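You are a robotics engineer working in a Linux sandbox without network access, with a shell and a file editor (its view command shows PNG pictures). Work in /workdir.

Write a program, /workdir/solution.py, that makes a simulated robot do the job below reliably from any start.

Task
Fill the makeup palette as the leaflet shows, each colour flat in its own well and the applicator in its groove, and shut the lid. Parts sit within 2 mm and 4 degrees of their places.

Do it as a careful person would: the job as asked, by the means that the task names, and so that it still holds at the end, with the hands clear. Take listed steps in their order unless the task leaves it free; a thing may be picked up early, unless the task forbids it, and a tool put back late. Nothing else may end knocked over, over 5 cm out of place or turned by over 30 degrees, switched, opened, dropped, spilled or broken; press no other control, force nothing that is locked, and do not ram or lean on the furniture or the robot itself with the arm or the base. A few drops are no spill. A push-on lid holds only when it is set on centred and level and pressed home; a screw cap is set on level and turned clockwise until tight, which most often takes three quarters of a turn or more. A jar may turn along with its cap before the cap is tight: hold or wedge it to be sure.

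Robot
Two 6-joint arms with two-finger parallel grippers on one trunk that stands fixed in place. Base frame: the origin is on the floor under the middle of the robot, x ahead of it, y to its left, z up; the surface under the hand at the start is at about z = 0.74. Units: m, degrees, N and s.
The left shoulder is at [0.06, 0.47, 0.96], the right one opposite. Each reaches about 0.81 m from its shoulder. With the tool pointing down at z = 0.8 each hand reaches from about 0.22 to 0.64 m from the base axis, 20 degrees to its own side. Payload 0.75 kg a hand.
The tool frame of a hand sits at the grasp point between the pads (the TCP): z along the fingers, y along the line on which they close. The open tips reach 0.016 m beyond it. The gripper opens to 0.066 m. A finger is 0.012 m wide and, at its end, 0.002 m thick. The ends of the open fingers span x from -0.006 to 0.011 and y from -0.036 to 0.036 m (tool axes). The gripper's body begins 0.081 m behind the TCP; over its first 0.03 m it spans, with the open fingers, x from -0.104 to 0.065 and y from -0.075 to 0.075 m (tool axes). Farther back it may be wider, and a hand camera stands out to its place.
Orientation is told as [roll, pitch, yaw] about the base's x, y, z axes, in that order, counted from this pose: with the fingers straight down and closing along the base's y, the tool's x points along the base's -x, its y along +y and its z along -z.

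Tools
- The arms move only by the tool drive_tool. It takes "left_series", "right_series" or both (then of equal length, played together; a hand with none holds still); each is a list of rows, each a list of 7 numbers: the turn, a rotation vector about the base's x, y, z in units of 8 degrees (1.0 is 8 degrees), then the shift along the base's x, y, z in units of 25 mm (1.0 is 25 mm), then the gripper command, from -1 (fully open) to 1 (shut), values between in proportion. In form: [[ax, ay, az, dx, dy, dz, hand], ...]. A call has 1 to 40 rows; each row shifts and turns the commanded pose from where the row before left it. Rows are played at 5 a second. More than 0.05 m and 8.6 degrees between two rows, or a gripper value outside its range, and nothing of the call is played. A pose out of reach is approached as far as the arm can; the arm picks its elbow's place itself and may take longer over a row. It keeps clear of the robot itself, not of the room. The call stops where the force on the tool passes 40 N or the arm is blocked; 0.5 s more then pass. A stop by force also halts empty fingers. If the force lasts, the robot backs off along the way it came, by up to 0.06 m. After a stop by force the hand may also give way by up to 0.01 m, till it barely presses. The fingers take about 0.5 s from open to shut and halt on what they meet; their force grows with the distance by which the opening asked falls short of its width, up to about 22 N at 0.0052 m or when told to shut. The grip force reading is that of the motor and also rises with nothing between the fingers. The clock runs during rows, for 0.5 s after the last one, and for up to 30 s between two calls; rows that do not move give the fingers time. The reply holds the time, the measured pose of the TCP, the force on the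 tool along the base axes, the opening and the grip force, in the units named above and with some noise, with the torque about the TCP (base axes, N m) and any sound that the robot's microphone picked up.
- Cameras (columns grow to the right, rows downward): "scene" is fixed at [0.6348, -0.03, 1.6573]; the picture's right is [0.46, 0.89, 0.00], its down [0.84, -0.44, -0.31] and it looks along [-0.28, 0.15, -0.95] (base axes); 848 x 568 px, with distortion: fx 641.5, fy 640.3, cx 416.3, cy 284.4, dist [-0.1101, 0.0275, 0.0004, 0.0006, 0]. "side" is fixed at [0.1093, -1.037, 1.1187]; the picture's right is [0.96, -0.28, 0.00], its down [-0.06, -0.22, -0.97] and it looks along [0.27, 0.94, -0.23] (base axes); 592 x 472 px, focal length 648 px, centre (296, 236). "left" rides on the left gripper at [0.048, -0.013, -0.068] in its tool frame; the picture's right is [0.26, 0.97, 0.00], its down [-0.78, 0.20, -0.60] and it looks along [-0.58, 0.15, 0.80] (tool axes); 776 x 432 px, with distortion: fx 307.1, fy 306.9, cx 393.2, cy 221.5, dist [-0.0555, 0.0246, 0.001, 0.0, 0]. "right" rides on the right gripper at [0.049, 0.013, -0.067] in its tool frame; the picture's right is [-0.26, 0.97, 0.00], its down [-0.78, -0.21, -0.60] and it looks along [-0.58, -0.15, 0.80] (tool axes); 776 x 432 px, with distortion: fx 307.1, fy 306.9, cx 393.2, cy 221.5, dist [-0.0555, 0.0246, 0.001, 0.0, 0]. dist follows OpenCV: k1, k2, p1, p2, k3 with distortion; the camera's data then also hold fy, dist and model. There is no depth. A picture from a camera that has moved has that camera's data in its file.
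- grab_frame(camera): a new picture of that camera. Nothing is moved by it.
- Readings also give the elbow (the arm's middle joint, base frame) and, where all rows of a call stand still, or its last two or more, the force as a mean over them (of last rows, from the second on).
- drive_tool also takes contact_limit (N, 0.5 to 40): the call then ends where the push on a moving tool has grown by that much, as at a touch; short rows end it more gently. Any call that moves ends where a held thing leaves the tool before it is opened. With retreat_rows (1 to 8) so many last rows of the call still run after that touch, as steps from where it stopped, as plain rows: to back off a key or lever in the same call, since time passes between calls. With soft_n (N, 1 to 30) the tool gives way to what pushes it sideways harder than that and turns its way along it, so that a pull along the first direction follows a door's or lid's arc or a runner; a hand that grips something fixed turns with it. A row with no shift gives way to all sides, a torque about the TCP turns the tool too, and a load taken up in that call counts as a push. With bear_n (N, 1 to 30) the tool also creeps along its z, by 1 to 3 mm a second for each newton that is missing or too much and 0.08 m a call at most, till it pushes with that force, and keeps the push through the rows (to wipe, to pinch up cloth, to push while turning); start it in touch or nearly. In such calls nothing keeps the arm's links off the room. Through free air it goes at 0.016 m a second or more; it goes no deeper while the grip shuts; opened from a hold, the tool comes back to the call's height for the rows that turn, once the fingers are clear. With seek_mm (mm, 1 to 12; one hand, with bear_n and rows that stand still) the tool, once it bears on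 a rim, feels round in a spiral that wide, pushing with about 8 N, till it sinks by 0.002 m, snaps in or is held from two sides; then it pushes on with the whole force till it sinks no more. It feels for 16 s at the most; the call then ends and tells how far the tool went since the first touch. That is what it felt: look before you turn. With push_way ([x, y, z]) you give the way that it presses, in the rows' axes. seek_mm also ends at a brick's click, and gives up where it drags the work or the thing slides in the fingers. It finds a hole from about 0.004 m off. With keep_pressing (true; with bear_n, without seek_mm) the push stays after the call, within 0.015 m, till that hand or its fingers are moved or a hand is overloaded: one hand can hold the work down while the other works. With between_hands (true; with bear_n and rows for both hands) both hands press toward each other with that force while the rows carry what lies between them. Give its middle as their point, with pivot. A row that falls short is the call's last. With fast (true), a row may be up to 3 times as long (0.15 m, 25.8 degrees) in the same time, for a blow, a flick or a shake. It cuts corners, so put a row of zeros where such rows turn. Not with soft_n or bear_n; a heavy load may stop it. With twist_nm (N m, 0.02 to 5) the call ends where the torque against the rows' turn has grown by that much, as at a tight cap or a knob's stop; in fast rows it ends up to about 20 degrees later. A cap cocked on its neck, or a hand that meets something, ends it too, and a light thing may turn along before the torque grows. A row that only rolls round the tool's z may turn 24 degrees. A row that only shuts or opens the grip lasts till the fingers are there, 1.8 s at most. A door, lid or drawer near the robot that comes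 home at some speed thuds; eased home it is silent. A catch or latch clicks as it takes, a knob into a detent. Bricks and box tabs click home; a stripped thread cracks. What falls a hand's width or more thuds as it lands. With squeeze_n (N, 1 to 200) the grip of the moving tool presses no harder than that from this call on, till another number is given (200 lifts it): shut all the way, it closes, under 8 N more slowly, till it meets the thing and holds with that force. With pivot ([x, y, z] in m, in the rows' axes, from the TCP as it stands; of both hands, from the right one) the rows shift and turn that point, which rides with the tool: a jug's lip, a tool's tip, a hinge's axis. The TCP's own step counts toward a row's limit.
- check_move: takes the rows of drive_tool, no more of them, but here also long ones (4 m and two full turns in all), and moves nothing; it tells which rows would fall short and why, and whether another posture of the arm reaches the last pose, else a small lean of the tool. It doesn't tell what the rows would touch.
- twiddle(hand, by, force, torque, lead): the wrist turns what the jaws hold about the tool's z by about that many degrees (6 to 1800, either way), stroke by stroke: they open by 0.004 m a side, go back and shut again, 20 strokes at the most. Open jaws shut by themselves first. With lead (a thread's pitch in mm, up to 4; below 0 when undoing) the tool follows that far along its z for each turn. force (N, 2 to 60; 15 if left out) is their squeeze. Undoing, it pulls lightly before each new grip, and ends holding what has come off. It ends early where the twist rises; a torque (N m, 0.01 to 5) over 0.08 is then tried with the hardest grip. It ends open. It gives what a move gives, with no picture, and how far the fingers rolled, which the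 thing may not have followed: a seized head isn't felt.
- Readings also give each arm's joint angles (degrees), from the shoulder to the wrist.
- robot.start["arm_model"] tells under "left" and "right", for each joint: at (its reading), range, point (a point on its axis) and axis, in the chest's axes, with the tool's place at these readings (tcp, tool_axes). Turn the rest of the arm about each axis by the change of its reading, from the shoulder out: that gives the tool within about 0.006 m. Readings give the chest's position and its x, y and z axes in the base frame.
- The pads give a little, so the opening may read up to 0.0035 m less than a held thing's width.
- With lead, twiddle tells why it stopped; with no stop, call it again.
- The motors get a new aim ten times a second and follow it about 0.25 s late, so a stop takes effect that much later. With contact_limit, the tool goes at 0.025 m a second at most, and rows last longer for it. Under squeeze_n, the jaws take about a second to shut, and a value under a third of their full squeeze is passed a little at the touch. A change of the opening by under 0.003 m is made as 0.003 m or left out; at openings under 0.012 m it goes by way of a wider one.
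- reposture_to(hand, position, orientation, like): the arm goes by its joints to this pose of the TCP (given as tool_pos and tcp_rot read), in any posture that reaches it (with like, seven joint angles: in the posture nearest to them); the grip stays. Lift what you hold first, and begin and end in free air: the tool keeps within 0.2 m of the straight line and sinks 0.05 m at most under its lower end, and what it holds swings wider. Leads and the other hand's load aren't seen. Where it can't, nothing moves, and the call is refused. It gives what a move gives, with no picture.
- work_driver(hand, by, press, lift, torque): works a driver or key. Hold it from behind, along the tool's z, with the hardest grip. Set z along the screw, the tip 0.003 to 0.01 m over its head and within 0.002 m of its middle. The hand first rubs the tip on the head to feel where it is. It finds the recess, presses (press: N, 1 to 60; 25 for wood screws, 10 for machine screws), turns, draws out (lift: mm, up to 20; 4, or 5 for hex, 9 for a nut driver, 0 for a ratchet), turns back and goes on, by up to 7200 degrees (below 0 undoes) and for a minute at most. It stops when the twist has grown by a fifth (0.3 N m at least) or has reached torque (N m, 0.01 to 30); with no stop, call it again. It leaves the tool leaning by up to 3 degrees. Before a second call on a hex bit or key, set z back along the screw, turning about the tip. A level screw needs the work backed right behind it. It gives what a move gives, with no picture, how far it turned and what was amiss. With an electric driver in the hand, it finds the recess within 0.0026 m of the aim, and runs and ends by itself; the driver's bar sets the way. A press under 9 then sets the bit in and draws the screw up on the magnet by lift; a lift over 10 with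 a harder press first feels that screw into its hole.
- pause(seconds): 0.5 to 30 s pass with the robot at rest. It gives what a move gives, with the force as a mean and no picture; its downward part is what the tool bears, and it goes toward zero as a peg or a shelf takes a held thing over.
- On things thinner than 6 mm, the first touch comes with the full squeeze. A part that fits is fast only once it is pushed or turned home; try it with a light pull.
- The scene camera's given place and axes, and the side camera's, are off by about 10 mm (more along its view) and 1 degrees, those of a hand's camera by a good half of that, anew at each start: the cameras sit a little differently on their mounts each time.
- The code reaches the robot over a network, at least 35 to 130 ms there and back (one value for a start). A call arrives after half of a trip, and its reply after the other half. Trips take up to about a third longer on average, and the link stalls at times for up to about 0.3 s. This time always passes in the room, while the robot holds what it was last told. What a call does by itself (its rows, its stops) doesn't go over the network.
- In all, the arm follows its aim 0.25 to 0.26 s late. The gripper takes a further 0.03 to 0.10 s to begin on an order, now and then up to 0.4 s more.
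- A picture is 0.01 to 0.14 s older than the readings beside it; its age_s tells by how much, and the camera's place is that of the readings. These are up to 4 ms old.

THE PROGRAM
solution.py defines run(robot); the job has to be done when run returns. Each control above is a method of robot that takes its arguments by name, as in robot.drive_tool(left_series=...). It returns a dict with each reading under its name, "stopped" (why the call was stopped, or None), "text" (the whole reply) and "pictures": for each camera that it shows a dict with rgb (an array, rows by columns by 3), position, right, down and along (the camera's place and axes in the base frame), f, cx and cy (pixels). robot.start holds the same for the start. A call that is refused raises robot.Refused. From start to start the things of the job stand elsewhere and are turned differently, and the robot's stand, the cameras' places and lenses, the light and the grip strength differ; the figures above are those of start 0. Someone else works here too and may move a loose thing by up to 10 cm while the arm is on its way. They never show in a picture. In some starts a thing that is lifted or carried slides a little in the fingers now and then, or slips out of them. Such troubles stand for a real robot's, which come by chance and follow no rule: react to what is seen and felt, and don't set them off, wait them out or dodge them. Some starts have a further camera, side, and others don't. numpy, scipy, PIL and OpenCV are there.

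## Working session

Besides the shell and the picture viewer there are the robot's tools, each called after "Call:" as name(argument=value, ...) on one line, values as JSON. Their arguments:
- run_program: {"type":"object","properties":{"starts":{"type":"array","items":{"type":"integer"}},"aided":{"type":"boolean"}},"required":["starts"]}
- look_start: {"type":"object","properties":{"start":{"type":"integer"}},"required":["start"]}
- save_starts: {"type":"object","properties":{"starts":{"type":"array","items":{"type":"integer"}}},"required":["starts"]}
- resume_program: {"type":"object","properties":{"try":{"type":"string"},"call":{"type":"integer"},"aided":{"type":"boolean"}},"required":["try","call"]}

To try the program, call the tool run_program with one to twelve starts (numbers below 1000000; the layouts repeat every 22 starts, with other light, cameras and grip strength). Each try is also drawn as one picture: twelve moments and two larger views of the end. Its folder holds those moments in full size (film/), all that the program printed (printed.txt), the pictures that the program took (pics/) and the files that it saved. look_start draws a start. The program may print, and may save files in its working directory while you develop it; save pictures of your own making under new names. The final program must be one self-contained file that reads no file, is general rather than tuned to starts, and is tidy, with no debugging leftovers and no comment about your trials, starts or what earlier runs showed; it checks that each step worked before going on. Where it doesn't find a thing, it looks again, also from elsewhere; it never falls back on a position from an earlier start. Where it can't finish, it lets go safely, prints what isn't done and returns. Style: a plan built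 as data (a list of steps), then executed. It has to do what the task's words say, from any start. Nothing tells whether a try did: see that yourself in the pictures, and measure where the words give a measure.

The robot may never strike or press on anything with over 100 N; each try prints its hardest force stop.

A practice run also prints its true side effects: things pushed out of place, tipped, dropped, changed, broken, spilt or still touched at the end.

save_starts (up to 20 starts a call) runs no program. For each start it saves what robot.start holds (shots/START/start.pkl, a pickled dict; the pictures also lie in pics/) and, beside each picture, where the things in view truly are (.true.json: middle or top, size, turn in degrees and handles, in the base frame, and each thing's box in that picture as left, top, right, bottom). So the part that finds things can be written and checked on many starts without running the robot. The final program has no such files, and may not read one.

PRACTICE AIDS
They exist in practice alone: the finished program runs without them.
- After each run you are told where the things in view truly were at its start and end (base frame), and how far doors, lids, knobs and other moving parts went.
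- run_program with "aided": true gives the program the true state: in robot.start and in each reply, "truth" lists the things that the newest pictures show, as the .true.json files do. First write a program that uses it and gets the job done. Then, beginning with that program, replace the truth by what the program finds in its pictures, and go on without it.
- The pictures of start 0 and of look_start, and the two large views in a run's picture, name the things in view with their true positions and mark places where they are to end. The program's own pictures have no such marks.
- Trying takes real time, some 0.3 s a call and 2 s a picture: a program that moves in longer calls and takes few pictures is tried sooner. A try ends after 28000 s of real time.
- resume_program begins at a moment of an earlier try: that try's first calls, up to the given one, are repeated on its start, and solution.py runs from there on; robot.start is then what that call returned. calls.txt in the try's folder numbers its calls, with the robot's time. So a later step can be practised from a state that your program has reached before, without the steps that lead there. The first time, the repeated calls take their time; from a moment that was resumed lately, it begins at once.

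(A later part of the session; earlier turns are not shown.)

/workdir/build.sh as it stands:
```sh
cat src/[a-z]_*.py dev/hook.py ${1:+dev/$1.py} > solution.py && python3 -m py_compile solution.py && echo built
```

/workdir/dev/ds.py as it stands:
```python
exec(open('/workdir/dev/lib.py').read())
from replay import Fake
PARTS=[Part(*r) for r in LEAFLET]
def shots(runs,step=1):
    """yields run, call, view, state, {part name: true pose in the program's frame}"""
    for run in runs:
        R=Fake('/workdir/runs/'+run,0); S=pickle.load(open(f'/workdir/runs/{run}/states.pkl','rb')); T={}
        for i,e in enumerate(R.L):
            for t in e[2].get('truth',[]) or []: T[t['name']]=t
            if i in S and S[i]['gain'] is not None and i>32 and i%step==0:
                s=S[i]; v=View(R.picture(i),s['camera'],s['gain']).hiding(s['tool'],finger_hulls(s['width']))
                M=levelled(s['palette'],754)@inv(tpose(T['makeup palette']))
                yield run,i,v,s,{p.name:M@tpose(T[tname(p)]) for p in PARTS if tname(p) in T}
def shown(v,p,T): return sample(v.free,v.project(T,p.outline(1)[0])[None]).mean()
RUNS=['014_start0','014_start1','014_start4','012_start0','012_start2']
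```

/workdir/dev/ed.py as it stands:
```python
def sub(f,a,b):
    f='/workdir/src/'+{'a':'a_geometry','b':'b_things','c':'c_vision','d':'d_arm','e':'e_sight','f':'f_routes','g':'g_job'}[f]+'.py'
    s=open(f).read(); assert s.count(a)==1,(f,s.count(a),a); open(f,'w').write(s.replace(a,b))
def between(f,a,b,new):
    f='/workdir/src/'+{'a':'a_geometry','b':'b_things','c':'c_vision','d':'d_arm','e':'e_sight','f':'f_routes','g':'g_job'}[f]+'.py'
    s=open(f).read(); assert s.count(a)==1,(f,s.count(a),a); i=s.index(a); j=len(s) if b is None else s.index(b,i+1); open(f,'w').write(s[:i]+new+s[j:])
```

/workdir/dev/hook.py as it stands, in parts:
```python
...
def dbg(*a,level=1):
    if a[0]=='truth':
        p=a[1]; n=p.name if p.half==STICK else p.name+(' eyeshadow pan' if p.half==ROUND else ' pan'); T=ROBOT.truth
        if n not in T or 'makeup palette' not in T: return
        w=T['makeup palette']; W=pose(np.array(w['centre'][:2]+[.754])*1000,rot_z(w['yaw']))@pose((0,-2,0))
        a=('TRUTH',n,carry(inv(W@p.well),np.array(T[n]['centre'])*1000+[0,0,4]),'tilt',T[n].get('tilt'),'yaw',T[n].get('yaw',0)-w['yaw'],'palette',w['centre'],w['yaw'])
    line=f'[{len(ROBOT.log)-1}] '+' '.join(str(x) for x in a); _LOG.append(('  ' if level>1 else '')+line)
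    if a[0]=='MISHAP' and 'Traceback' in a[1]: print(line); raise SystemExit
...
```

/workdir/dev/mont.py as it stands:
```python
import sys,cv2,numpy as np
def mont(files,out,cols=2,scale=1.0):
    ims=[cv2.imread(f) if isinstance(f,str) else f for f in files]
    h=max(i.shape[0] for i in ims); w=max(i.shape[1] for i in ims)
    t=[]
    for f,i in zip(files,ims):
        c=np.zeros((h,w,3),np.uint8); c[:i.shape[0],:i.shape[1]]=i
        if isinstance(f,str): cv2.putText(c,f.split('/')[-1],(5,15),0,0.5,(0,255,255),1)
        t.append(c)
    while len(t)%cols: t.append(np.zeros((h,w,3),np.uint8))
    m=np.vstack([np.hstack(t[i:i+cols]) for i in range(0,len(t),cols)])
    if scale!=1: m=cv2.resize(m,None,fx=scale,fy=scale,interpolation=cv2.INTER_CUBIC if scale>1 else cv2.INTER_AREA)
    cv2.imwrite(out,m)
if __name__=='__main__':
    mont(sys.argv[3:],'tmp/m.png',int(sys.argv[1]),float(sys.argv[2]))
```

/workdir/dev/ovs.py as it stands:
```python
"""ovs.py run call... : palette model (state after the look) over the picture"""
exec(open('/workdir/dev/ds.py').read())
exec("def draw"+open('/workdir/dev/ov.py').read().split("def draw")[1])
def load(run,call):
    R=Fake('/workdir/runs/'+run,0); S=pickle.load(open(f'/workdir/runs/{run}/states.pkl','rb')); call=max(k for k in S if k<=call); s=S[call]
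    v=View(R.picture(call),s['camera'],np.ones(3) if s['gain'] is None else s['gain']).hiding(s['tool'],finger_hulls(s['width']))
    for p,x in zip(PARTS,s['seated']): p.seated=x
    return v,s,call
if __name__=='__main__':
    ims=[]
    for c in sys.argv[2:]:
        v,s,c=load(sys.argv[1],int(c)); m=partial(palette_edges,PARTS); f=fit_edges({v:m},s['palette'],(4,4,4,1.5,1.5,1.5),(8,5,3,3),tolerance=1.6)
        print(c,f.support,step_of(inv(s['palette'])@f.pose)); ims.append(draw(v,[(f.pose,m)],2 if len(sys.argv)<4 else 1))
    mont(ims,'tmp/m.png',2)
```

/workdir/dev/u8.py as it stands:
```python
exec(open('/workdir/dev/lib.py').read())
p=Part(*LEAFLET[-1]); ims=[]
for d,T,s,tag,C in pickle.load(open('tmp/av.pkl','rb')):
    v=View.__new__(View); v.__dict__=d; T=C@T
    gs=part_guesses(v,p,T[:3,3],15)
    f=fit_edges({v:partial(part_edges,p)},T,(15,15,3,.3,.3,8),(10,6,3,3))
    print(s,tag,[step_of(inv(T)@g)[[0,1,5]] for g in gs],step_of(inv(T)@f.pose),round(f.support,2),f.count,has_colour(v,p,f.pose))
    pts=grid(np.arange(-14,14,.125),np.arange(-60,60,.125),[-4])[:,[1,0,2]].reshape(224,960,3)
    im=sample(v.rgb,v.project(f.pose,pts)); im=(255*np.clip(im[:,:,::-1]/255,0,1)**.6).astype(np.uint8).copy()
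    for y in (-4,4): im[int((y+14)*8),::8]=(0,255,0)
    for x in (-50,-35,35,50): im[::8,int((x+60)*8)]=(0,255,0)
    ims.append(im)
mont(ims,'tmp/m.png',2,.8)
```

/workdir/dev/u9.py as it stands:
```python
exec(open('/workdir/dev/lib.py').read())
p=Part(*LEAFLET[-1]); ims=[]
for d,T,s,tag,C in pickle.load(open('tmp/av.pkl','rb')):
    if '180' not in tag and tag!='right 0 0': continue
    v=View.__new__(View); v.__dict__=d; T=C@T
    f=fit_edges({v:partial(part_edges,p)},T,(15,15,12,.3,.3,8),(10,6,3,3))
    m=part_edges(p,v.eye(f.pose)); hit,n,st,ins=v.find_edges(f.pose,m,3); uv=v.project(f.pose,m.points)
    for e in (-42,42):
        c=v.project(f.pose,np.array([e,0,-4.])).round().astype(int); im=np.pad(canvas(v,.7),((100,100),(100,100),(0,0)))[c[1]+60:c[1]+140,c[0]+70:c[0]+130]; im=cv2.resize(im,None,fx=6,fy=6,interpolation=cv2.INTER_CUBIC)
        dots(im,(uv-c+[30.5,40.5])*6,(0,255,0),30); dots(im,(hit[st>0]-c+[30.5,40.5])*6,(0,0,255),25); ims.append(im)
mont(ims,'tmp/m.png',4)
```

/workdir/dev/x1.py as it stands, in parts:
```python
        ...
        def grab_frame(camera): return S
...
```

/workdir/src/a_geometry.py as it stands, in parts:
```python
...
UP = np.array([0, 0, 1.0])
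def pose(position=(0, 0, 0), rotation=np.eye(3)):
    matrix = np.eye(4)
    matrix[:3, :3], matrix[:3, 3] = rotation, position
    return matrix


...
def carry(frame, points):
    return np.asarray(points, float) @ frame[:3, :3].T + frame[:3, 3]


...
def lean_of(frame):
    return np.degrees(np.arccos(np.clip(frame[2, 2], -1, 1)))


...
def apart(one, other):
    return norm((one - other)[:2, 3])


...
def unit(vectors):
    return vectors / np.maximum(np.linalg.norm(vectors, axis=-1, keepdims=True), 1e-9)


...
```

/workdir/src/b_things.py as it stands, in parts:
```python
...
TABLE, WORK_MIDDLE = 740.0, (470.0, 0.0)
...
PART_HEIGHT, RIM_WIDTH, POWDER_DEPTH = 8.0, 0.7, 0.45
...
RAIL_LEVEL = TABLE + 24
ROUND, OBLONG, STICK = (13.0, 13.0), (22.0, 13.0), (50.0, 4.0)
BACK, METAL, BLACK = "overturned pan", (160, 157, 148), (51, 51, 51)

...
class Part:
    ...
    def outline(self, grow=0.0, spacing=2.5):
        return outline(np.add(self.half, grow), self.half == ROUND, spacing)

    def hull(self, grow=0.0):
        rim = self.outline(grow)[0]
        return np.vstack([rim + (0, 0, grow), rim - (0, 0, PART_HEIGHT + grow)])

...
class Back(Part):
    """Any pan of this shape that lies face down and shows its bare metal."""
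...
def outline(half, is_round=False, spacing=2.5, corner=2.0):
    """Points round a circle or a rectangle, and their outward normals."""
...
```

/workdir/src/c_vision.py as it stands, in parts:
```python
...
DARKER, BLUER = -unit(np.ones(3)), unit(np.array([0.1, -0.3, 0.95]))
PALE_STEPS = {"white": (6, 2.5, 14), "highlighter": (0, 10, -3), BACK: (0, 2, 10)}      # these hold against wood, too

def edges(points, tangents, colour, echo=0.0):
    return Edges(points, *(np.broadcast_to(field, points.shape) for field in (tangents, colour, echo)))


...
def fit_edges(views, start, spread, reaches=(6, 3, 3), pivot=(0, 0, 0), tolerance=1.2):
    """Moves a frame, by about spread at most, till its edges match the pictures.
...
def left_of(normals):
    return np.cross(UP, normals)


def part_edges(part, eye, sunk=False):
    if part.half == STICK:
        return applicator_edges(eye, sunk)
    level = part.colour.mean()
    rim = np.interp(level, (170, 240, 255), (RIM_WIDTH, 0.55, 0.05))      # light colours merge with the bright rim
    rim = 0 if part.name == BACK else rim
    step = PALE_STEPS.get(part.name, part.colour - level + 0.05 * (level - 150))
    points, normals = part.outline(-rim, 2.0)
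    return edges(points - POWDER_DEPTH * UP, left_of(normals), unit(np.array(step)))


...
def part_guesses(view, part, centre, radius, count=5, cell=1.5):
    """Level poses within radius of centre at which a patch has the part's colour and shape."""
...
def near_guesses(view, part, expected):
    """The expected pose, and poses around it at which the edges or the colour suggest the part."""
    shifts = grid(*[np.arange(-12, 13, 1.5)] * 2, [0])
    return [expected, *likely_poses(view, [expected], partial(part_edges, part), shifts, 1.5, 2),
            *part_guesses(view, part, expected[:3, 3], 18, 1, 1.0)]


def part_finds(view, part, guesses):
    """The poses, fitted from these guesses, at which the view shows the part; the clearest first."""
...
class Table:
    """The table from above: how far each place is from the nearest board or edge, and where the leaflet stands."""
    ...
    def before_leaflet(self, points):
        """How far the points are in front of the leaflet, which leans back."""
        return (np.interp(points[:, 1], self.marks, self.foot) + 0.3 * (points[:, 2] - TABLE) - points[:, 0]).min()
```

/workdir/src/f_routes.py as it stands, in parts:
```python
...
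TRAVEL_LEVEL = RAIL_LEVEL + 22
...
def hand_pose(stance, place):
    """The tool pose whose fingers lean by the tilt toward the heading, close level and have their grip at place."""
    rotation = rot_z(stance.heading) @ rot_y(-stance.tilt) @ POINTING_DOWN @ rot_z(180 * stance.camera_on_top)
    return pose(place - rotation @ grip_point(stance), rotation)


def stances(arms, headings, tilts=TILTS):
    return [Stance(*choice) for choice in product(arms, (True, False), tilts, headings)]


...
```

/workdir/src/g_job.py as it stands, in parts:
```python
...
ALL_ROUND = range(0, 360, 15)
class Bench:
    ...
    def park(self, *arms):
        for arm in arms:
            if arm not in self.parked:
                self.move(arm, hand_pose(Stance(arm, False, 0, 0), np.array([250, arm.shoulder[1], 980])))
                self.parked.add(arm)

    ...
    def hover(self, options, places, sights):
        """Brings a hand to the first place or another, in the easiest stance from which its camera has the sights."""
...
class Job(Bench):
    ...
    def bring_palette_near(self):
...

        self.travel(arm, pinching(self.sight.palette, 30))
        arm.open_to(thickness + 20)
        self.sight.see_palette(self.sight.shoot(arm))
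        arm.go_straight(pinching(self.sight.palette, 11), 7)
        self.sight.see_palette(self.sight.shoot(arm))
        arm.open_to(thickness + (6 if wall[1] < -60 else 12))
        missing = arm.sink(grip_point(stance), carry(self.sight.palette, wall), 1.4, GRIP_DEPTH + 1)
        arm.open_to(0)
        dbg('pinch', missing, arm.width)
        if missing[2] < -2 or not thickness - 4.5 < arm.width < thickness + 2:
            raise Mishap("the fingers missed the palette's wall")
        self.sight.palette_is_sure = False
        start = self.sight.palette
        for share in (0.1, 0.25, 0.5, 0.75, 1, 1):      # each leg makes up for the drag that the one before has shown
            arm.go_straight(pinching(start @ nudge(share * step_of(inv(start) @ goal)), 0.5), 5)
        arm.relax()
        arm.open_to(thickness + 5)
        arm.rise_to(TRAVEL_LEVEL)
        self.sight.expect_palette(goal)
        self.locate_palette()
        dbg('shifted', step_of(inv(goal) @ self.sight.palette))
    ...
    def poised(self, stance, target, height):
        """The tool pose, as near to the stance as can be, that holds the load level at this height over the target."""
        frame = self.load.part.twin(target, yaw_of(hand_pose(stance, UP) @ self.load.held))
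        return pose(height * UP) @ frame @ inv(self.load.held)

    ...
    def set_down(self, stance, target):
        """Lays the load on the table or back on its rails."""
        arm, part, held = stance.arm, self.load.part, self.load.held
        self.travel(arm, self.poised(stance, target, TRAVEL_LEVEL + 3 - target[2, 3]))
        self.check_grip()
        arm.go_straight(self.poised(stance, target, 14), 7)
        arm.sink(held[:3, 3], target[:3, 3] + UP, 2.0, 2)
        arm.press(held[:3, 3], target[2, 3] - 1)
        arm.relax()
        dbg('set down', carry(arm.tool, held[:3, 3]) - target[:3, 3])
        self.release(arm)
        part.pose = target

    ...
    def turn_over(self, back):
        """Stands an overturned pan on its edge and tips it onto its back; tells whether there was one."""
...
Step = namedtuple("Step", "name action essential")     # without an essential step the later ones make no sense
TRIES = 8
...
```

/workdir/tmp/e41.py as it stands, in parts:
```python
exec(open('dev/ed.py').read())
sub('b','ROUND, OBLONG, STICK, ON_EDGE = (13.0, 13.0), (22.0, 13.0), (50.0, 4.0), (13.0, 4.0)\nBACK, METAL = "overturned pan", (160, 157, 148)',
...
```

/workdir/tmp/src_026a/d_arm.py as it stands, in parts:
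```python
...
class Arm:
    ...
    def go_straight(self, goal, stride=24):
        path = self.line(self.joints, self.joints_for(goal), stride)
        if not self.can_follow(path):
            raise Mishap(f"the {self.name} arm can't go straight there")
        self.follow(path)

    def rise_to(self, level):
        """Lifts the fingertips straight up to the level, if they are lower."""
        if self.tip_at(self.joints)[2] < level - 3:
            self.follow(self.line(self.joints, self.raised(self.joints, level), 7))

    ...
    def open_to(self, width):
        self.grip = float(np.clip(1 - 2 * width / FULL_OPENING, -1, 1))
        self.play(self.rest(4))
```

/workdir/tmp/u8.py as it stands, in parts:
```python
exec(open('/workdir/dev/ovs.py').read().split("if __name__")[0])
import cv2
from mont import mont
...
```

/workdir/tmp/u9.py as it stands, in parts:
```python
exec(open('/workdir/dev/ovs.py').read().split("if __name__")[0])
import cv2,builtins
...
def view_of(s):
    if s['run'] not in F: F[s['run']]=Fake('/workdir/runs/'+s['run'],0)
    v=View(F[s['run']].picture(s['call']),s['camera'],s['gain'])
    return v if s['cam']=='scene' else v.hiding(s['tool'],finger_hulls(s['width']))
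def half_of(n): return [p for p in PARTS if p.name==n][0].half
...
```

View /workdir/tmp/m.png

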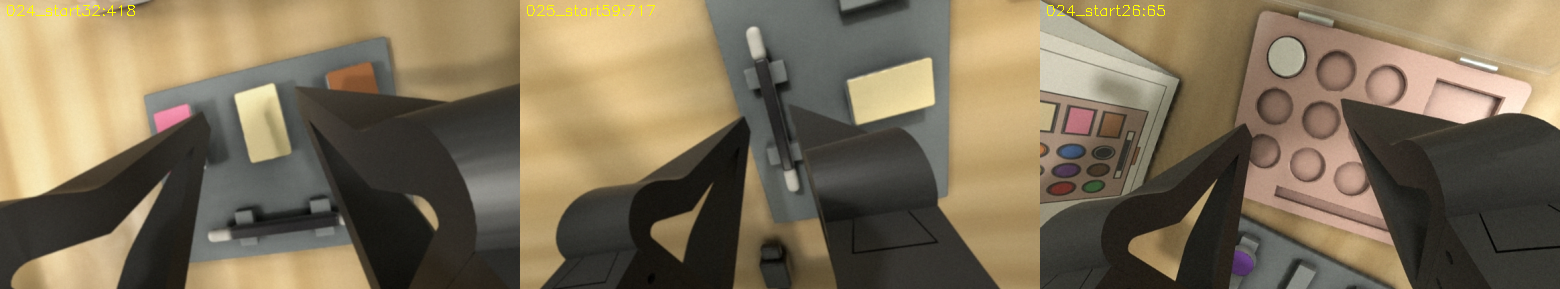

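```bash
cd /workdir; sed -i "s/^import cv2$/import cv2; from replay import replay/" tmp/u8.py; python3 tmp/u8.py && python3 tmp/u9.py
```

```text
142 8
88
```

View /workdir/tmp/m.png

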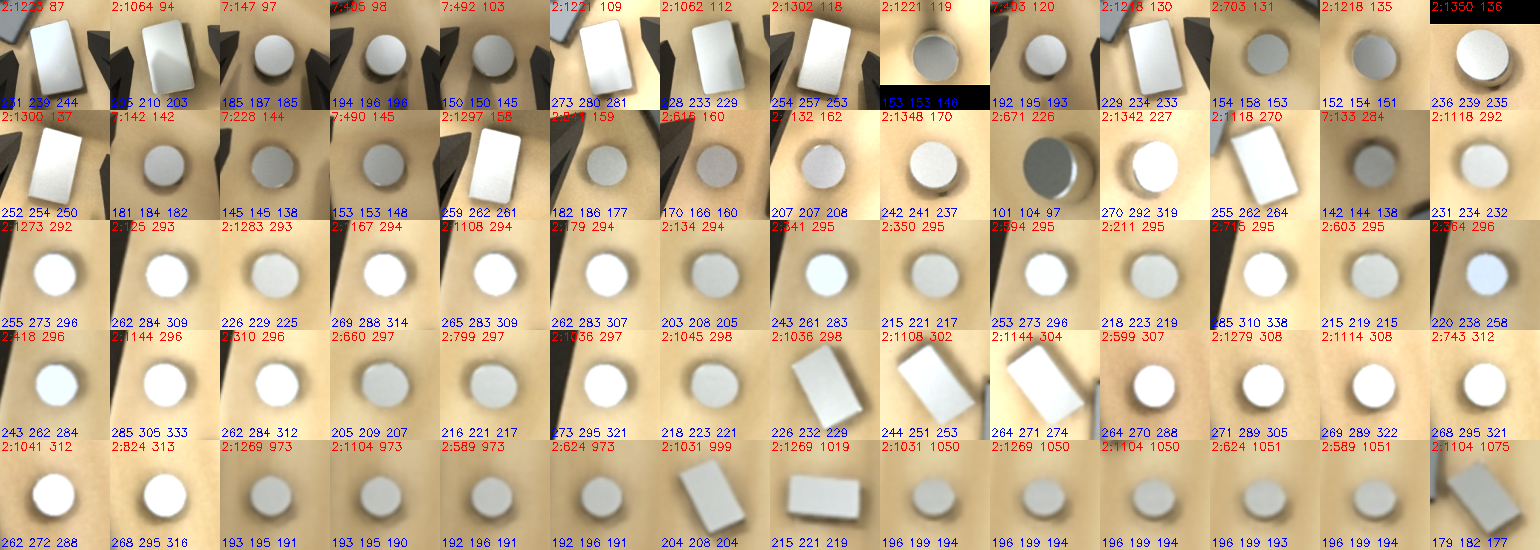

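```bash
cd /workdir; cat > tmp/u10.py <<'E'
exec(open('/workdir/tmp/u9.py').read().split("if __name__")[0])
_pe=part_edges
RIM=[0.]
def part_edges(part,eye,sunk=False):
    if part.name!=BACK: return _pe(part,eye,sunk)
    points,normals=part.outline(-RIM[0],2.0)
    return edges(points-POWDER_DEPTH*UP,left_of(normals),unit(np.array(PALE_STEPS[BACK],float)))
V=[]
for s in B:
    v=view_of(s)
    for n,T in s['backs'].items():
        b=Back(half_of(n)); d=norm((s['camera']-T)[:3,3])
        if shown(v,b,T)>.9 and (d<330 or s['cam']=='scene'): V.append((v,b,T,d,s))
for step in ((0,2,10),(2,3,10),(-3,0,10)):
  PALE_STEPS[BACK]=step
  for rim in (0,.4,.7,1.):
    RIM[0]=rim; r=[]
    for v,b,T,d,s in V:
        f=fit_edges({v:partial(part_edges,b)},T,(15,15,12,.3,.3,8) if d<400 else (5,5,.1,.1,.1,8),(6,3,3),tolerance=1.0)
        r.append((d,f.support,f.pose[2,3]-T[2,3],b.half==ROUND))
    r=np.array(r)
    print(step,rim,*[f"| {lo}-{hi}{'R' if rd else 'O'} sup {np.percentile(r[k,1],(0,50))} z {np.percentile(r[k,2],(0,50,100)).round(1)}" for lo,hi,rd in ((0,175,1),(0,175,0),(175,400,1),(400,2000,1)) for k in [(r[:,0]>lo)&(r[:,0]<hi)&(r[:,3]==rd)]])
E
python3 tmp/u10.py; cat tmp/t31.py | head -30
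```

```text
exec(open('/workdir/dev/ds.py').read())
np.set_printoptions(suppress=True,precision=2,linewidth=200,legacy='1.25')
B=pickle.load(open('tmp/backs.pkl','rb')); F={}
def pic(run,i):
    if run not in F: F[run]=Fake('/workdir/runs/'+run,0)
    return F[run].picture(i)
V=[(run,View(pic(run,i),s['camera'],s['gain']).hiding(s['tool'],finger_hulls(s['width'])),P) for run,i,s,P in B[::2]]
V=[x for x in V if norm((x[1].pose-x[2])[:3,3])<200]; print(len(V))
for step in ((-.5,.2,.85),(-.7,0,.7),(0,.2,1),(6,2.5,14),(-.6,.5,.6),(-.3,0,.95)):
    PALE_STEPS['back']=step; back=Part('back',ROUND,(0,0),(160,157,148)); r=[]
    for run,v,P in V:
        f=part_finds(v,back,near_guesses(v,back,P))
        r.append([np.nan]*3 if not f else [apart(f[0],P),f[0][2,3]-P[2,3],lean_of(f[0])])
    r=np.array(r); ok=r[~np.isnan(r[:,0])]; print(step,'none',len(r)-len(ok),*[np.percentile(ok[:,k],(0,10,50,90,100)).round(1) for k in range(3)] if len(ok) else '')
ims=[]
for run,v,P in V[::2][:18]:
    px=v.project(P,np.zeros((1,3)))[0].astype(int); im=cv2.copyMakeBorder(canvas(v),70,70,70,70,0)[px[1]:px[1]+140,px[0]:px[0]+140]; im=cv2.resize(im,None,fx=1.8,fy=1.8,interpolation=cv2.INTER_CUBIC)
    dots(im,(v.project(P,back.outline(0,4)[0])-px+70)*1.8,r=10); ims.append(im)
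mont(ims,'tmp/m.png',6)Traceback (most recent call last):
  File "/workdir/tmp/u10.py", line 1, in <module>
    exec(open('/workdir/tmp/u9.py').read().split("if __name__")[0])
    ~~~~^^^^^^^^^^^^^^^^^^^^^^^^^^^^^^^^^^^^^^^^^^^^^^^^^^^^^^^^^^^
  File "<string>", line 1
    exec(open('/workdir/dev/ovs.py').read().split("
                                                  ^
SyntaxError: unterminated string literal (detected at line 1)
```

```bash
cd /workdir; sed -i '1s/.*/exec(open("\/workdir\/tmp\/u9.py").read().rsplit("if __name__",1)[0])/' tmp/u10.py; python3 tmp/u10.py
```

```text
(0, 2, 10) 0 | 0-175R sup [0.72 0.95] z [-9.  -5.4 -0.2] | 0-175O sup [0.76 0.96] z [-6.3 -4.3 -1.1] | 175-400R sup [0.45 1.  ] z [-13.7 -11.4  -3.4] | 400-2000R sup [0.78 0.8 ] z [-0. -0.  0.]
(0, 2, 10) 0.4 | 0-175R sup [0.77 0.96] z [-3.8 -1.6  3. ] | 0-175O sup [0.79 0.97] z [-2.6 -1.3  1. ] | 175-400R sup [0.41 1.  ] z [-5.3 -3.4  5. ] | 400-2000R sup [1. 1.] z [-0. -0.  0.]
(0, 2, 10) 0.7 | 0-175R sup [0.76 0.96] z [-0.4  1.5  5.4] | 0-175O sup [0.88 0.98] z [0.  1.2 2.6] | 175-400R sup [0.42 1.  ] z [ 0.5  2.7 11.1] | 400-2000R sup [1. 1.] z [-0. -0.  0.]
(0, 2, 10) 1.0 | 0-175R sup [0.73 0.96] z [2.3 4.9 8.3] | 0-175O sup [0.74 0.96] z [1.8 3.4 4.7] | 175-400R sup [0.49 1.  ] z [ 4.5  9.1 17.6] | 400-2000R sup [0.95 1.  ] z [-0. -0.  0.]
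(2, 3, 10) 0 | 0-175R sup [0.68 0.97] z [-9.  -5.4 -0.1] | 0-175O sup [0.76 0.93] z [-6.3 -4.3 -1.1] | 175-400R sup [0.38 1.  ] z [-13.8 -11.3   0.7] | 400-2000R sup [0.72 0.75] z [-0. -0.  0.]
(2, 3, 10) 0.4 | 0-175R sup [0.74 0.97] z [-3.8 -1.7  3.1] | 0-175O sup [0.79 0.97] z [-2.7 -1.3  1. ] | 175-400R sup [0.38 1.  ] z [-5.9 -3.5  5.1] | 400-2000R sup [0.95 1.  ] z [-0. -0.  0.]
(2, 3, 10) 0.7 | 0-175R sup [0.71 0.97] z [-0.4  1.6  5.6] | 0-175O sup [0.89 0.97] z [0.  1.1 2.7] | 175-400R sup [0.39 1.  ] z [ 0.7  2.7 11.1] | 400-2000R sup [1. 1.] z [-0. -0.  0.]
(2, 3, 10) 1.0 | 0-175R sup [0.65 0.96] z [2.3 5.  8.4] | 0-175O sup [0.89 0.96] z [1.8 3.6 4.7] | 175-400R sup [0.46 1.  ] z [ 4.5  9.1 17.4] | 400-2000R sup [0.92 1.  ] z [-0. -0.  0.]
(-3, 0, 10) 0 | 0-175R sup [0.78 0.97] z [-8.8 -5.5 -0.5] | 0-175O sup [0.76 0.96] z [-6.2 -4.3 -1.2] | 175-400R sup [0.68 1.  ] z [-13.7 -11.   -3.6] | 400-2000R sup [0.82 0.95] z [-0. -0.  0.]
(-3, 0, 10) 0.4 | 0-175R sup [0.82 0.97] z [-3.7 -1.6  2.5] | 0-175O sup [0.79 0.98] z [-2.5 -1.3  0.9] | 175-400R sup [0.64 1.  ] z [-5.  -2.9  5. ] | 400-2000R sup [1. 1.] z [-0. -0.  0.]
(-3, 0, 10) 0.7 | 0-175R sup [0.82 0.97] z [-0.3  1.6  5.1] | 0-175O sup [0.83 0.98] z [0.2 1.2 2.6] | 175-400R sup [0.58 1.  ] z [ 0.8  3.1 11.1] | 400-2000R sup [1. 1.] z [-0. -0.  0.]
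(-3, 0, 10) 1.0 | 0-175R sup [0.81 0.96] z [2.2 4.9 8.1] | 0-175O sup [0.67 0.98] z [1.8 3.2 4.6] | 175-400R sup [0.57 1.  ] z [ 4.7  9.5 17.1] | 400-2000R sup [0.95 1.  ] z [-0. -0.  0.]
```

```bash
cd /workdir; cat > tmp/e42.py <<'E'
exec(open('dev/ed.py').read())
sub('c','''    rim = 0 if part.name == BACK else rim
''','')
sub('c','BACK: (0, 2, 10)','BACK: (-2, 1, 10)')
sub('b','(160, 157, 148)','(205, 207, 203)')
E
python3 tmp/e42.py; sh build.sh; cat > tmp/u11.py <<'E'
exec(open("/workdir/tmp/u9.py").read().rsplit("if __name__",1)[0])
from collections import Counter
C=Counter(); Z=[]
for s in B:
    v=view_of(s); tb=Table.__new__(Table); tb.__dict__=s['table']
    kind='scene' if s['cam']=='scene' else 'scan' if s['camera'][2,3]>980 else 'close'
    for half in (ROUND,OBLONG):
        b=Back(half); truth={n:T for n,T in s['backs'].items() if half_of(n)==half}
        if kind=='close':
            for n,T in truth.items():
                if shown(v,b,T)>.8 and norm((s['camera']-T)[:3,3])<170:
                    f=part_finds(v,b,near_guesses(v,b,pose((3,-3,16))@T)) or part_finds(v,b,part_guesses(v,b,T[:3,3]+16*UP,120))
                    C['close',bool(f)]+=1
                    if f: Z.append((apart(f[0],T),f[0][2,3]-T[2,3],lean_of(f[0])))
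                    else: print('missed close',s['run'],s['call'],n)
            continue
        c,r=(np.array([*WORK_MIDDLE,RAIL_LEVEL]),400) if kind=='scene' else (np.r_[v.pose[:2,3],RAIL_LEVEL],220)
        f=[x for x in part_finds(v,b,part_guesses(v,b,c,r)) if tb.before_leaflet(x[None,:3,3])>0]
        for n,T in truth.items():
            if shown(v,b,T)>.9 and norm(T[:2,3]-c[:2])<r-15:
                hit=any(apart(x,T)<12 for x in f); C[kind,hit]+=1
                if not hit: print('missed',kind,s['run'],s['call'],n,T[:2,3].round())
        for x in f:
            if all(apart(x,T)>12 for T in s['backs'].values()):
                q=carry(inv(s['palette']),x[:3,3])[:2]
                if min(norm(q-(-68,44)),norm(q-(58,44)))>12: C[kind,'false']+=1; print('false',kind,s['run'],s['call'],half,x[:3,3].round(),q.round())
print(C); print(np.percentile(Z,(0,10,50,90,100),0))
E
python3 tmp/u11.py
```

```text
built
false scan 026_start2 142 (22.0, 13.0) [ 458. -182.  765.] [192.  25.]
false scan 026_start2 142 (22.0, 13.0) [ 475. -183.  769.] [191.  42.]
false scan 026_start2 142 (22.0, 13.0) [ 475. -183.  769.] [191.  42.]
false scan 026_start2 202 (22.0, 13.0) [399. 143. 752.] [-125.  -71.]
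false scan 026_start2 219 (22.0, 13.0) [ 458. -182.  766.] [192.  24.]
false scan 026_start2 256 (22.0, 13.0) [ 407. -133.  757.] [149. -32.]
false scan 026_start2 256 (22.0, 13.0) [399. 143. 752.] [-125.  -71.]
false scan 026_start2 310 (22.0, 13.0) [ 407. -133.  757.] [149. -32.]
false scan 026_start2 539 (22.0, 13.0) [389. 280. 751.] [-259.  -97.]
false scan 026_start2 594 (22.0, 13.0) [399. 144. 752.] [-125.  -71.]
false scan 026_start2 611 (22.0, 13.0) [ 457. -182.  766.] [192.  24.]
false scan 026_start2 611 (22.0, 13.0) [ 474. -184.  771.] [192.  41.]
false scan 026_start2 611 (22.0, 13.0) [ 474. -184.  771.] [192.  41.]
false scan 026_start2 628 (22.0, 13.0) [399. 144. 752.] [-125.  -71.]
false scan 026_start2 715 (22.0, 13.0) [ 406. -132.  757.] [149. -32.]
false scan 026_start2 1167 (22.0, 13.0) [399. 145. 750.] [-126.  -71.]
false scan 026_start2 1213 (22.0, 13.0) [ 466. -164.  761.] [174.  31.]
false scan 026_start2 1279 (22.0, 13.0) [588.  74. 765.] [-77. 125.]
missed scene 026_start7 115 yellow [418. 243.]
false scan 026_start7 120 (22.0, 13.0) [512.  91. 757.] [-177.  -10.]
Counter({('scan', True): 42, ('close', True): 28, ('scan', 'false'): 19, ('scene', True): 15, ('scene', False): 1})
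[[ 0.41 -0.99  0.  ]
 [ 0.51 -0.61  0.01]
 [ 1.08  1.01  0.03]
 [ 1.9   3.69  0.17]
 [ 2.67  4.77 17.03]]
```

```bash
cd /workdir; for r in runs/*_start2 runs/*_start7 runs/025_start46; do [ -f $r/debug.txt ] && echo $r $(grep -c "MISHAP.*left the tool" $r/debug.txt) $(grep -c "\] grip" $r/debug.txt); done; cat > tmp/u12.py <<'E'
import pickle,numpy as np
np.set_printoptions(suppress=True,precision=1,linewidth=200)
L=pickle.load(open('runs/026_start2/log.pkl','rb'))
for i,e in enumerate(L):
    if e[2].get('stopped'):
        rows=np.array(e[1]['right_series']); print(i,e[2]['stopped'][:60],len(rows),e[2].get('heard'))
        print(' before',L[i-1][2]['right_tool_pos'],L[i-1][2]['right_joint angles'],L[i-1][2]['right_width'],L[i-1][2]['time_s']-L[i-2][2]['time_s']); print(' after',e[2]['right_tool_pos'],e[2]['right_tcp_rot'],e[2]['right_joint angles'],e[2]['right_width'],e[2]['time_s']-L[i-1][2]['time_s'])
        print(' turn',np.linalg.norm(rows[:24,:3],axis=1)*8); print(' shift',np.linalg.norm(rows[:24,3:6],axis=1)*25)
E
python3 tmp/u12.py; grep -v "^  " runs/026_start2/debug.txt | grep -E "grasp|MISHAP|TRUTH blusher|set down|part over|grip" | cut -c1-170 | tail -19
```

```text
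runs/012_start2 0 13
runs/026_start2 2 9
runs/022_start7 0 16
runs/026_start7 1 8
runs/025_start46 0 13
1094 stopped in row 19 (right hand): the held thing left the tool 36 None
 before [0.3187, 0.0512, 0.7907] [52.2, 50.6, 0.0, 71.0, 46.3, 52.9, 84.9] 0.0247 3.5
 after [0.3612, -0.146, 0.8034] [-11.3, -3.4, -75.4] [45.8, 37.5, 0.0, 85.4, 3.2, 68.5, 120.0] 0.0 4.799999999999727
 turn [0.4 0.5 0.8 1.1 1.4 1.7 1.9 2.2 2.5 2.7 3.  3.2 3.4 3.6 3.8 4.  4.1 4.2 4.2 4.3 4.3 4.2 4.1 4.8]
 shift [ 3.6  2.4  3.9  5.4  6.9  8.3  9.6 10.8 12.  13.  13.9 14.7 15.4 15.9 16.3 16.6 16.7 16.7 16.6 16.3 15.9 15.4 14.8 19.9]
1259 stopped in row 20 (right hand): the held thing left the tool 23 None
 before [0.2885, -0.008, 0.7926] [48.4, 53.2, 0.0, 68.4, 44.3, 76.9, -118.4] 0.0243 1.599999999999909
 after [0.2608, 0.0127, 0.816] [0.0, 8.9, -154.3] [69.8, 39.1, 0.0, 79.0, -7.6, 55.6, -132.0] 0.0 4.800000000000182
 turn [0.2 1.  1.4 2.2 3.  3.8 4.5 5.  5.4 5.8 5.9 6.  5.9 5.7 5.4 4.9 4.4 3.7 3.  2.2 1.3 0.4 0. ]
 shift [1.1 2.  0.7 1.2 1.7 2.1 2.5 2.8 3.  3.2 3.3 3.3 3.2 3.  2.8 2.6 2.2 1.9 1.5 1.1 0.6 0.2 0. ]
[1218] grasp overturned pan right [  1.  40. 310.] [  0.  47. 150.] 22.2 [290.   0. 757.]
[1240] grip [-0.18 -0.49 -0.7 ] now [ 0.49  0.17 -1.51] width 24.7
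[1255] set down [-0.57  1.15 -0.51]
[1259] MISHAP Mishap('the right arm was stopped: stopped in row 20 (right hand): the held thing left the tool; the commanded pose is now the measured one')
[1266] TRUTH blusher pan [ -45.01 -193.82   -6.  ] tilt 180 yaw 277.0 palette [0.456, 0.009, 0.748] -97.0
[1293] grasp overturned pan left [  1.  40. 179.] [ 0. 47. 60.] 21.2 [310. 240. 757.]
[1297] part overturned pan 0.99 found [ -2.63  -6.05 -21.04] lean 0.1 residual [-0.01 -0.   -0.03 -0.04  0.07  0.01] z 742.7
[1297] grasp overturned pan left [  1.  40. 180.] [ 0. 47. 60.] 23.4 [310. 240. 757.]
[1311] grip [ 1.32 -1.   -0.01] now [ 0.84 -0.44 -3.13] width 24.7
[1329] set down [ 1.5  -0.47  0.65]
[1336] MISHAP Mishap('the blusher lay face down')
[1342] TRUTH blusher pan [-248.54 -185.56   -6.  ] tilt 0 yaw 157.0 palette [0.456, 0.009, 0.748] -97.0
[1345] grasp blusher left [  1.  34. 240.] [  1.  34. -97.] 2.5 [456.28 -46.48 757.09]
[1350] MISHAP Mishap('the blusher is not where it was')
[1353] grasp blusher left [  1.  40. 146.] [ 1. 40. -7.] 3.1 [456.28 -46.48 757.09]
[1370] grip [ 0.44 -0.65  0.21] now [ 0.43 -0.86  0.01] width 42.6
[1384] TRUTH blusher pan [-0.31  0.08  6.  ] tilt 0 yaw 0.0 palette [0.456, 0.009, 0.748] -97.0
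[1386] TRUTH blusher pan [-1.3  -0.05  5.  ] tilt 1 yaw 0.0 palette [0.456, 0.009, 0.748] -97.0
[1392] TRUTH blusher pan [-0.31  0.08  3.  ] tilt 0 yaw 0.0 palette [0.457, 0.007, 0.748] -97.0
```

```bash
cd /workdir; cat > tmp/e43.py <<'E'
exec(open('dev/ed.py').read())
sub('g','self.poised(stance, target, TRAVEL_LEVEL + 3 - target[2, 3]))','self.poised(stance, target, TRAVEL_LEVEL - 5 - carry(target, part.hull())[:, 2].min()))')
sub('g','''        arm.open_to(0)
        stance = self.hover(stances([arm], ALL_ROUND, [10]), [touch - 22 * way + 25 * UP], hull)
        for reach in (-22, 12):
            arm.go_straight(hand_pose(stance, touch + reach * way), 6)
        arm.rise_to(TRAVEL_LEVEL)
''','''        arm.rise_to(touch[2] + 30)
        stance = self.hover(stances([arm], ALL_ROUND), [touch - 22 * way + 30 * UP], hull)
        arm.open_to(0)
        for reach in (-22, 12):
            arm.go_straight(hand_pose(stance, touch + reach * way), 6)
        arm.rise_to(TRAVEL_LEVEL)
''')
E
python3 tmp/e43.py; cat > dev/flip.py <<'E'

# dev only: turns some pans face down first, to exercise the recovery
_make_plan=make_plan; TRIES=4
def _flip(job,part):
    if part.name in _flipped: return
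    _flipped.add(part.name); find=job.find; job.find=lambda p:p.pose
    try: job.turn_over(part)
    finally: job.find=find; part.pose=None; part.tried=[]
    job.park(*job.arms); job.robot.grab_frame(camera='scene'); dbg('truth',part)
_flipped=set()
def make_plan(job):
    plan=_make_plan(job)[:4]; k=int(abs(job.robot.start['left_tool_pos'][0])*1e4)%3
    for i in (0,(1,8,3)[k],9,(10,11,10)[k]):
        p=job.parts[i]
        if i not in (0,9): plan.append(Step('flip '+p.name,partial(_flip,job,p),False))
        plan.append(Step('put '+p.name,partial(job.fill,p),False))
    return plan
E
sh build.sh flip
```

```text
built
```

Call:
run_program(starts=[7,13], aided=true)

```text
start 7: the program ran to its end; ended at 1022 s after 490 calls; force stops 0; side effects: none; picture: runs/027_start7/film.png
truly, at the start (base frame, m): makeup palette middle [0.503, -0.092, 0.748], turned -97.0 degrees; white eyeshadow pan middle [0.515, 0.06, 0.76], turned -90.0 degrees; yellow eyeshadow pan middle [0.46, 0.06, 0.76], turned -90.0 degrees; orange eyeshadow pan middle [0.57, 0.115, 0.76], turned -90.0 degrees; red eyeshadow pan middle [0.46, 0.17, 0.76], turned -90.0 degrees; purple eyeshadow pan middle [0.57, 0.06, 0.76], turned -90.0 degrees; blue eyeshadow pan middle [0.515, 0.17, 0.76], turned -90.0 degrees; green eyeshadow pan middle [0.46, 0.115, 0.76], turned -90.0 degrees; brown eyeshadow pan middle [0.57, 0.17, 0.76], turned -90.0 degrees; black eyeshadow pan middle [0.515, 0.115, 0.76], turned -90.0 degrees; highlighter pan middle [0.523, -0.262, 0.76], turned -82.0 degrees; blusher pan middle [0.468, -0.266, 0.76], turned -82.0 degrees; bronzer pan middle [0.577, -0.257, 0.76], turned -82.0 degrees; applicator middle [0.528, -0.327, 0.76], turned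 5.0 degrees; eyeshadow board middle [0.515, 0.115, 0.748], turned -90.0 degrees; palette lid middle [0.607, -0.105, 0.82], turned to 112.8 degrees (shut 0.0, open 115.0)
truly, at the end (base frame, m): makeup palette middle [0.504, -0.092, 0.748], turned -97.0 degrees; white eyeshadow pan middle [0.554, -0.029, 0.753], turned -112.0 degrees; yellow eyeshadow pan middle [0.55, -0.065, 0.753], turned -91.0 degrees; orange eyeshadow pan middle [0.57, 0.115, 0.76], turned -90.0 degrees; red eyeshadow pan middle [0.46, 0.17, 0.76], turned -90.0 degrees; purple eyeshadow pan middle [0.57, 0.06, 0.76], turned -90.0 degrees; blue eyeshadow pan middle [0.515, 0.17, 0.76], turned -90.0 degrees; green eyeshadow pan middle [0.46, 0.115, 0.76], turned -90.0 degrees; brown eyeshadow pan middle [0.57, 0.17, 0.76], turned -90.0 degrees; black eyeshadow pan middle [0.515, 0.115, 0.76], turned -90.0 degrees; highlighter pan middle [0.539, -0.155, 0.753], turned -97.0 degrees; blusher pan middle [0.503, -0.151, 0.753], turned 83.0 degrees; bronzer pan middle [0.577, -0.257, 0.76], turned -82.0 degrees; applicator middle [0.528, -0.327, 0.76], turned 5.0 degrees; blusher board middle [0.525, -0.287, 0.748], turned -85.0 degrees
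truly, parts that move: palette lid turns from 0 (shut) to 115 (open) degrees: 112.8 at the start, 112.8 to 115 on the way, 115 at the end
put yellow: the yellow lay face down
put blusher: the blusher lay face down
Not done: the orange is not in its place; the red is not in its place; the purple is not in its place; the blue is not in its place; the green is not in its place; the brown is not in its place; the black is not in its place; the bronzer is not in its place; the applicator is not in its place; the lid is not shut
calls 491 cpu 40.6

start 13: the program ran to its end; ended at 895 s after 434 calls; force stops 0; side effects: none; picture: runs/027_start13/film.png
truly, at the start (base frame, m): makeup palette middle [0.492, -0.038, 0.748], turned -96.0 degrees; white eyeshadow pan middle [0.515, 0.11, 0.76], turned -90.0 degrees; yellow eyeshadow pan middle [0.46, 0.11, 0.76], turned -90.0 degrees; orange eyeshadow pan middle [0.57, 0.165, 0.76], turned -90.0 degrees; red eyeshadow pan middle [0.46, 0.22, 0.76], turned -90.0 degrees; purple eyeshadow pan middle [0.57, 0.11, 0.76], turned -90.0 degrees; blue eyeshadow pan middle [0.515, 0.22, 0.76], turned -90.0 degrees; green eyeshadow pan middle [0.46, 0.165, 0.76], turned -90.0 degrees; brown eyeshadow pan middle [0.57, 0.22, 0.76], turned -90.0 degrees; black eyeshadow pan middle [0.515, 0.165, 0.76], turned -90.0 degrees; highlighter pan middle [0.515, -0.22, 0.76], turned -87.0 degrees; blusher pan middle [0.46, -0.22, 0.76], turned -87.0 degrees; bronzer pan middle [0.57, -0.22, 0.76], turned -87.0 degrees; applicator middle [0.515, -0.285, 0.76], turned 0.0 degrees; blusher board middle [0.515, -0.245, 0.748], turned -90.0 degrees; palette lid middle [0.596, -0.05, 0.82], turned to 112.8 degrees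 (shut 0.0, open 115.0)
truly, at the end (base frame, m): makeup palette middle [0.494, -0.04, 0.748], turned -96.0 degrees; white eyeshadow pan middle [0.542, 0.024, 0.753], turned -109.0 degrees; yellow eyeshadow pan middle [0.46, 0.11, 0.76], turned -90.0 degrees; orange eyeshadow pan middle [0.57, 0.165, 0.76], turned -90.0 degrees; red eyeshadow pan middle [0.46, 0.22, 0.76], turned -90.0 degrees; purple eyeshadow pan middle [0.57, 0.11, 0.76], turned -90.0 degrees; blue eyeshadow pan middle [0.515, 0.22, 0.76], turned -90.0 degrees; green eyeshadow pan middle [0.46, 0.165, 0.76], turned -90.0 degrees; brown eyeshadow pan middle [0.57, 0.22, 0.76], turned -90.0 degrees; black eyeshadow pan middle [0.463, -0.041, 0.753], turned 45.0 degrees; highlighter pan middle [0.529, -0.102, 0.753], turned -95.0 degrees; blusher pan middle [0.46, -0.22, 0.76], turned -87.0 degrees; bronzer pan middle [0.457, -0.095, 0.753], turned -96.0 degrees; applicator middle [0.515, -0.285, 0.76], turned 0.0 degrees; blue towel middle [0.376, -0.786, 0.745], its own corners [[0.37, -0.841, 0.748], [0.241, -0.955, 0.743], [0.483, -0.957, 0.743], [0.529, -0.659, 0.743]], 72% lying open; blusher board middle [0.515, -0.245, 0.748], turned -90.0 degrees
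truly, parts that move: palette lid turns from 0 (shut) to 115 (open) degrees: 112.8 at the start, 112.8 to 115 on the way, 115 at the end
put black: the black lay face down
put bronzer: the bronzer lay face down
Not done: the yellow is not in its place; the orange is not in its place; the red is not in its place; the purple is not in its place; the blue is not in its place; the green is not in its place; the brown is not in its place; the blusher is not in its place; the applicator is not in its place; the lid is not shut
calls 435 cpu 36.8
```

```bash
cd /workdir; for s in 7 13; do echo == $s; grep -v "^  " runs/027_start$s/debug.txt | grep -E "grasp|MISHAP|TRUTH .*tilt (180|9.)|part over" | cut -c1-150 | awk '{k=$0; sub(/^\[[0-9]+\]/,"",k); if(k!=p) print; p=k}' | sed 's/eyeshadow //; s/ palette \[.*//' | head -34; done
```

```text
== 7
[34] grasp white left [  1.  40. 350.] [  1.  40. -27.] 3.1 [552.5  -24.27 756.98]
[77] grasp yellow left [ 1. 40. 20.] [  0.  47. 200.] 19.6 [410. 240. 757.]
[121] TRUTH yellow pan [-288.28 -165.96   -6.  ] tilt 180 yaw 54.0
[145] grasp overturned pan left [  1.  40. 200.] [ 0. 47. 10.] 19.8 [390.   0. 757.]
[148] part overturned pan 1.0 found [  3.61   4.85 -14.72] lean 0.0 residual [ 0.16 -0.03  1.04  0.02  0.18  0.02] z 748.0
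[188] MISHAP Mishap('the yellow lay face down')
[200] grasp yellow right [  1.  34. 340.] [ 1. 34. -7.] 1.1 [548.49 -60.68 756.62]
[247] grasp highlighter right [  1.  26. 368.] [ 1. 26. -7.] 1.1 [ 537.87 -149.93  756.7 ]
[286] grasp blusher right [  1.  40. 278.] [  0.  47. 150.] 19.8 [290.   0. 757.]
[332] TRUTH blusher pan [-113.52 -210.29   -6.  ] tilt 180 yaw 247.0
[356] grasp overturned pan left [  1.  40. 238.] [ 0. 47. 90.] 19.8 [390. 240. 757.]
[360] part overturned pan 1.0 found [ -1.16  -0.99 -15.12] lean 0.1 residual [-0.1  -0.11  0.85 -0.78 -0.53 -0.08] z 748.0
[397] MISHAP Mishap('the blusher lay face down')
[407] grasp blusher left [  1.  26. 270.] [  1.  26. 240.] 3.7 [290.   0. 748.]
[445] grasp blusher right [  1.  26. 150.] [ 1. 26. 83.] 0.4 [ 502.59 -145.26  757.02]
== 13
[33] grasp white left [ 1. 34. 10.] [ 1. 34. -7.] 1.0 [537.52  21.8  756.9 ]
[72] grasp black left [ 1. 40. 40.] [  0.  47. 180.] 19.6 [290. 120. 757.]
[119] TRUTH black pan [-138.9  -175.98   -6.  ] tilt 180 yaw 35.0
[141] grasp overturned pan right [  1.  40. 110.] [  0.  47. 270.] 19.6 [ 290. -160.  757.]
[145] part overturned pan 1.0 found [ -7.59   4.35 -14.8 ] lean 0.0 residual [ 0.17 -0.1   0.93  0.02  0.23  0.04] z 748.0
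[185] MISHAP Mishap('the black lay face down')
[194] grasp black right [  1.  26. 140.] [  1.  26. 103.] 0.4 [456.71 -41.23 757.11]
[234] grasp highlighter right [  1.  26. 363.] [ 1. 26. -7.] 1.4 [ 521.28 -103.63  757.02]
[273] grasp bronzer right [ 1. 40. 93.] [  0.  47. 270.] 20.0 [ 370. -280.  757.]
[316] TRUTH bronzer pan [172.13 -64.46  -6.  ] tilt 180 yaw 186.0
[338] grasp overturned pan right [  1.  40. 270.] [  0.  47. 120.] 19.9 [370.  40. 757.]
[341] part overturned pan 1.0 found [  1.19   5.42 -15.97] lean 0.0 residual [-0.02  0.01  0.1  -0.13 -0.45  0.01] z 748.0
[381] MISHAP Mishap('the bronzer lay face down')
[390] grasp bronzer right [  1.  26. 119.] [ 1. 26. 83.] 0.4 [451.58 -94.81 757.2 ]
```

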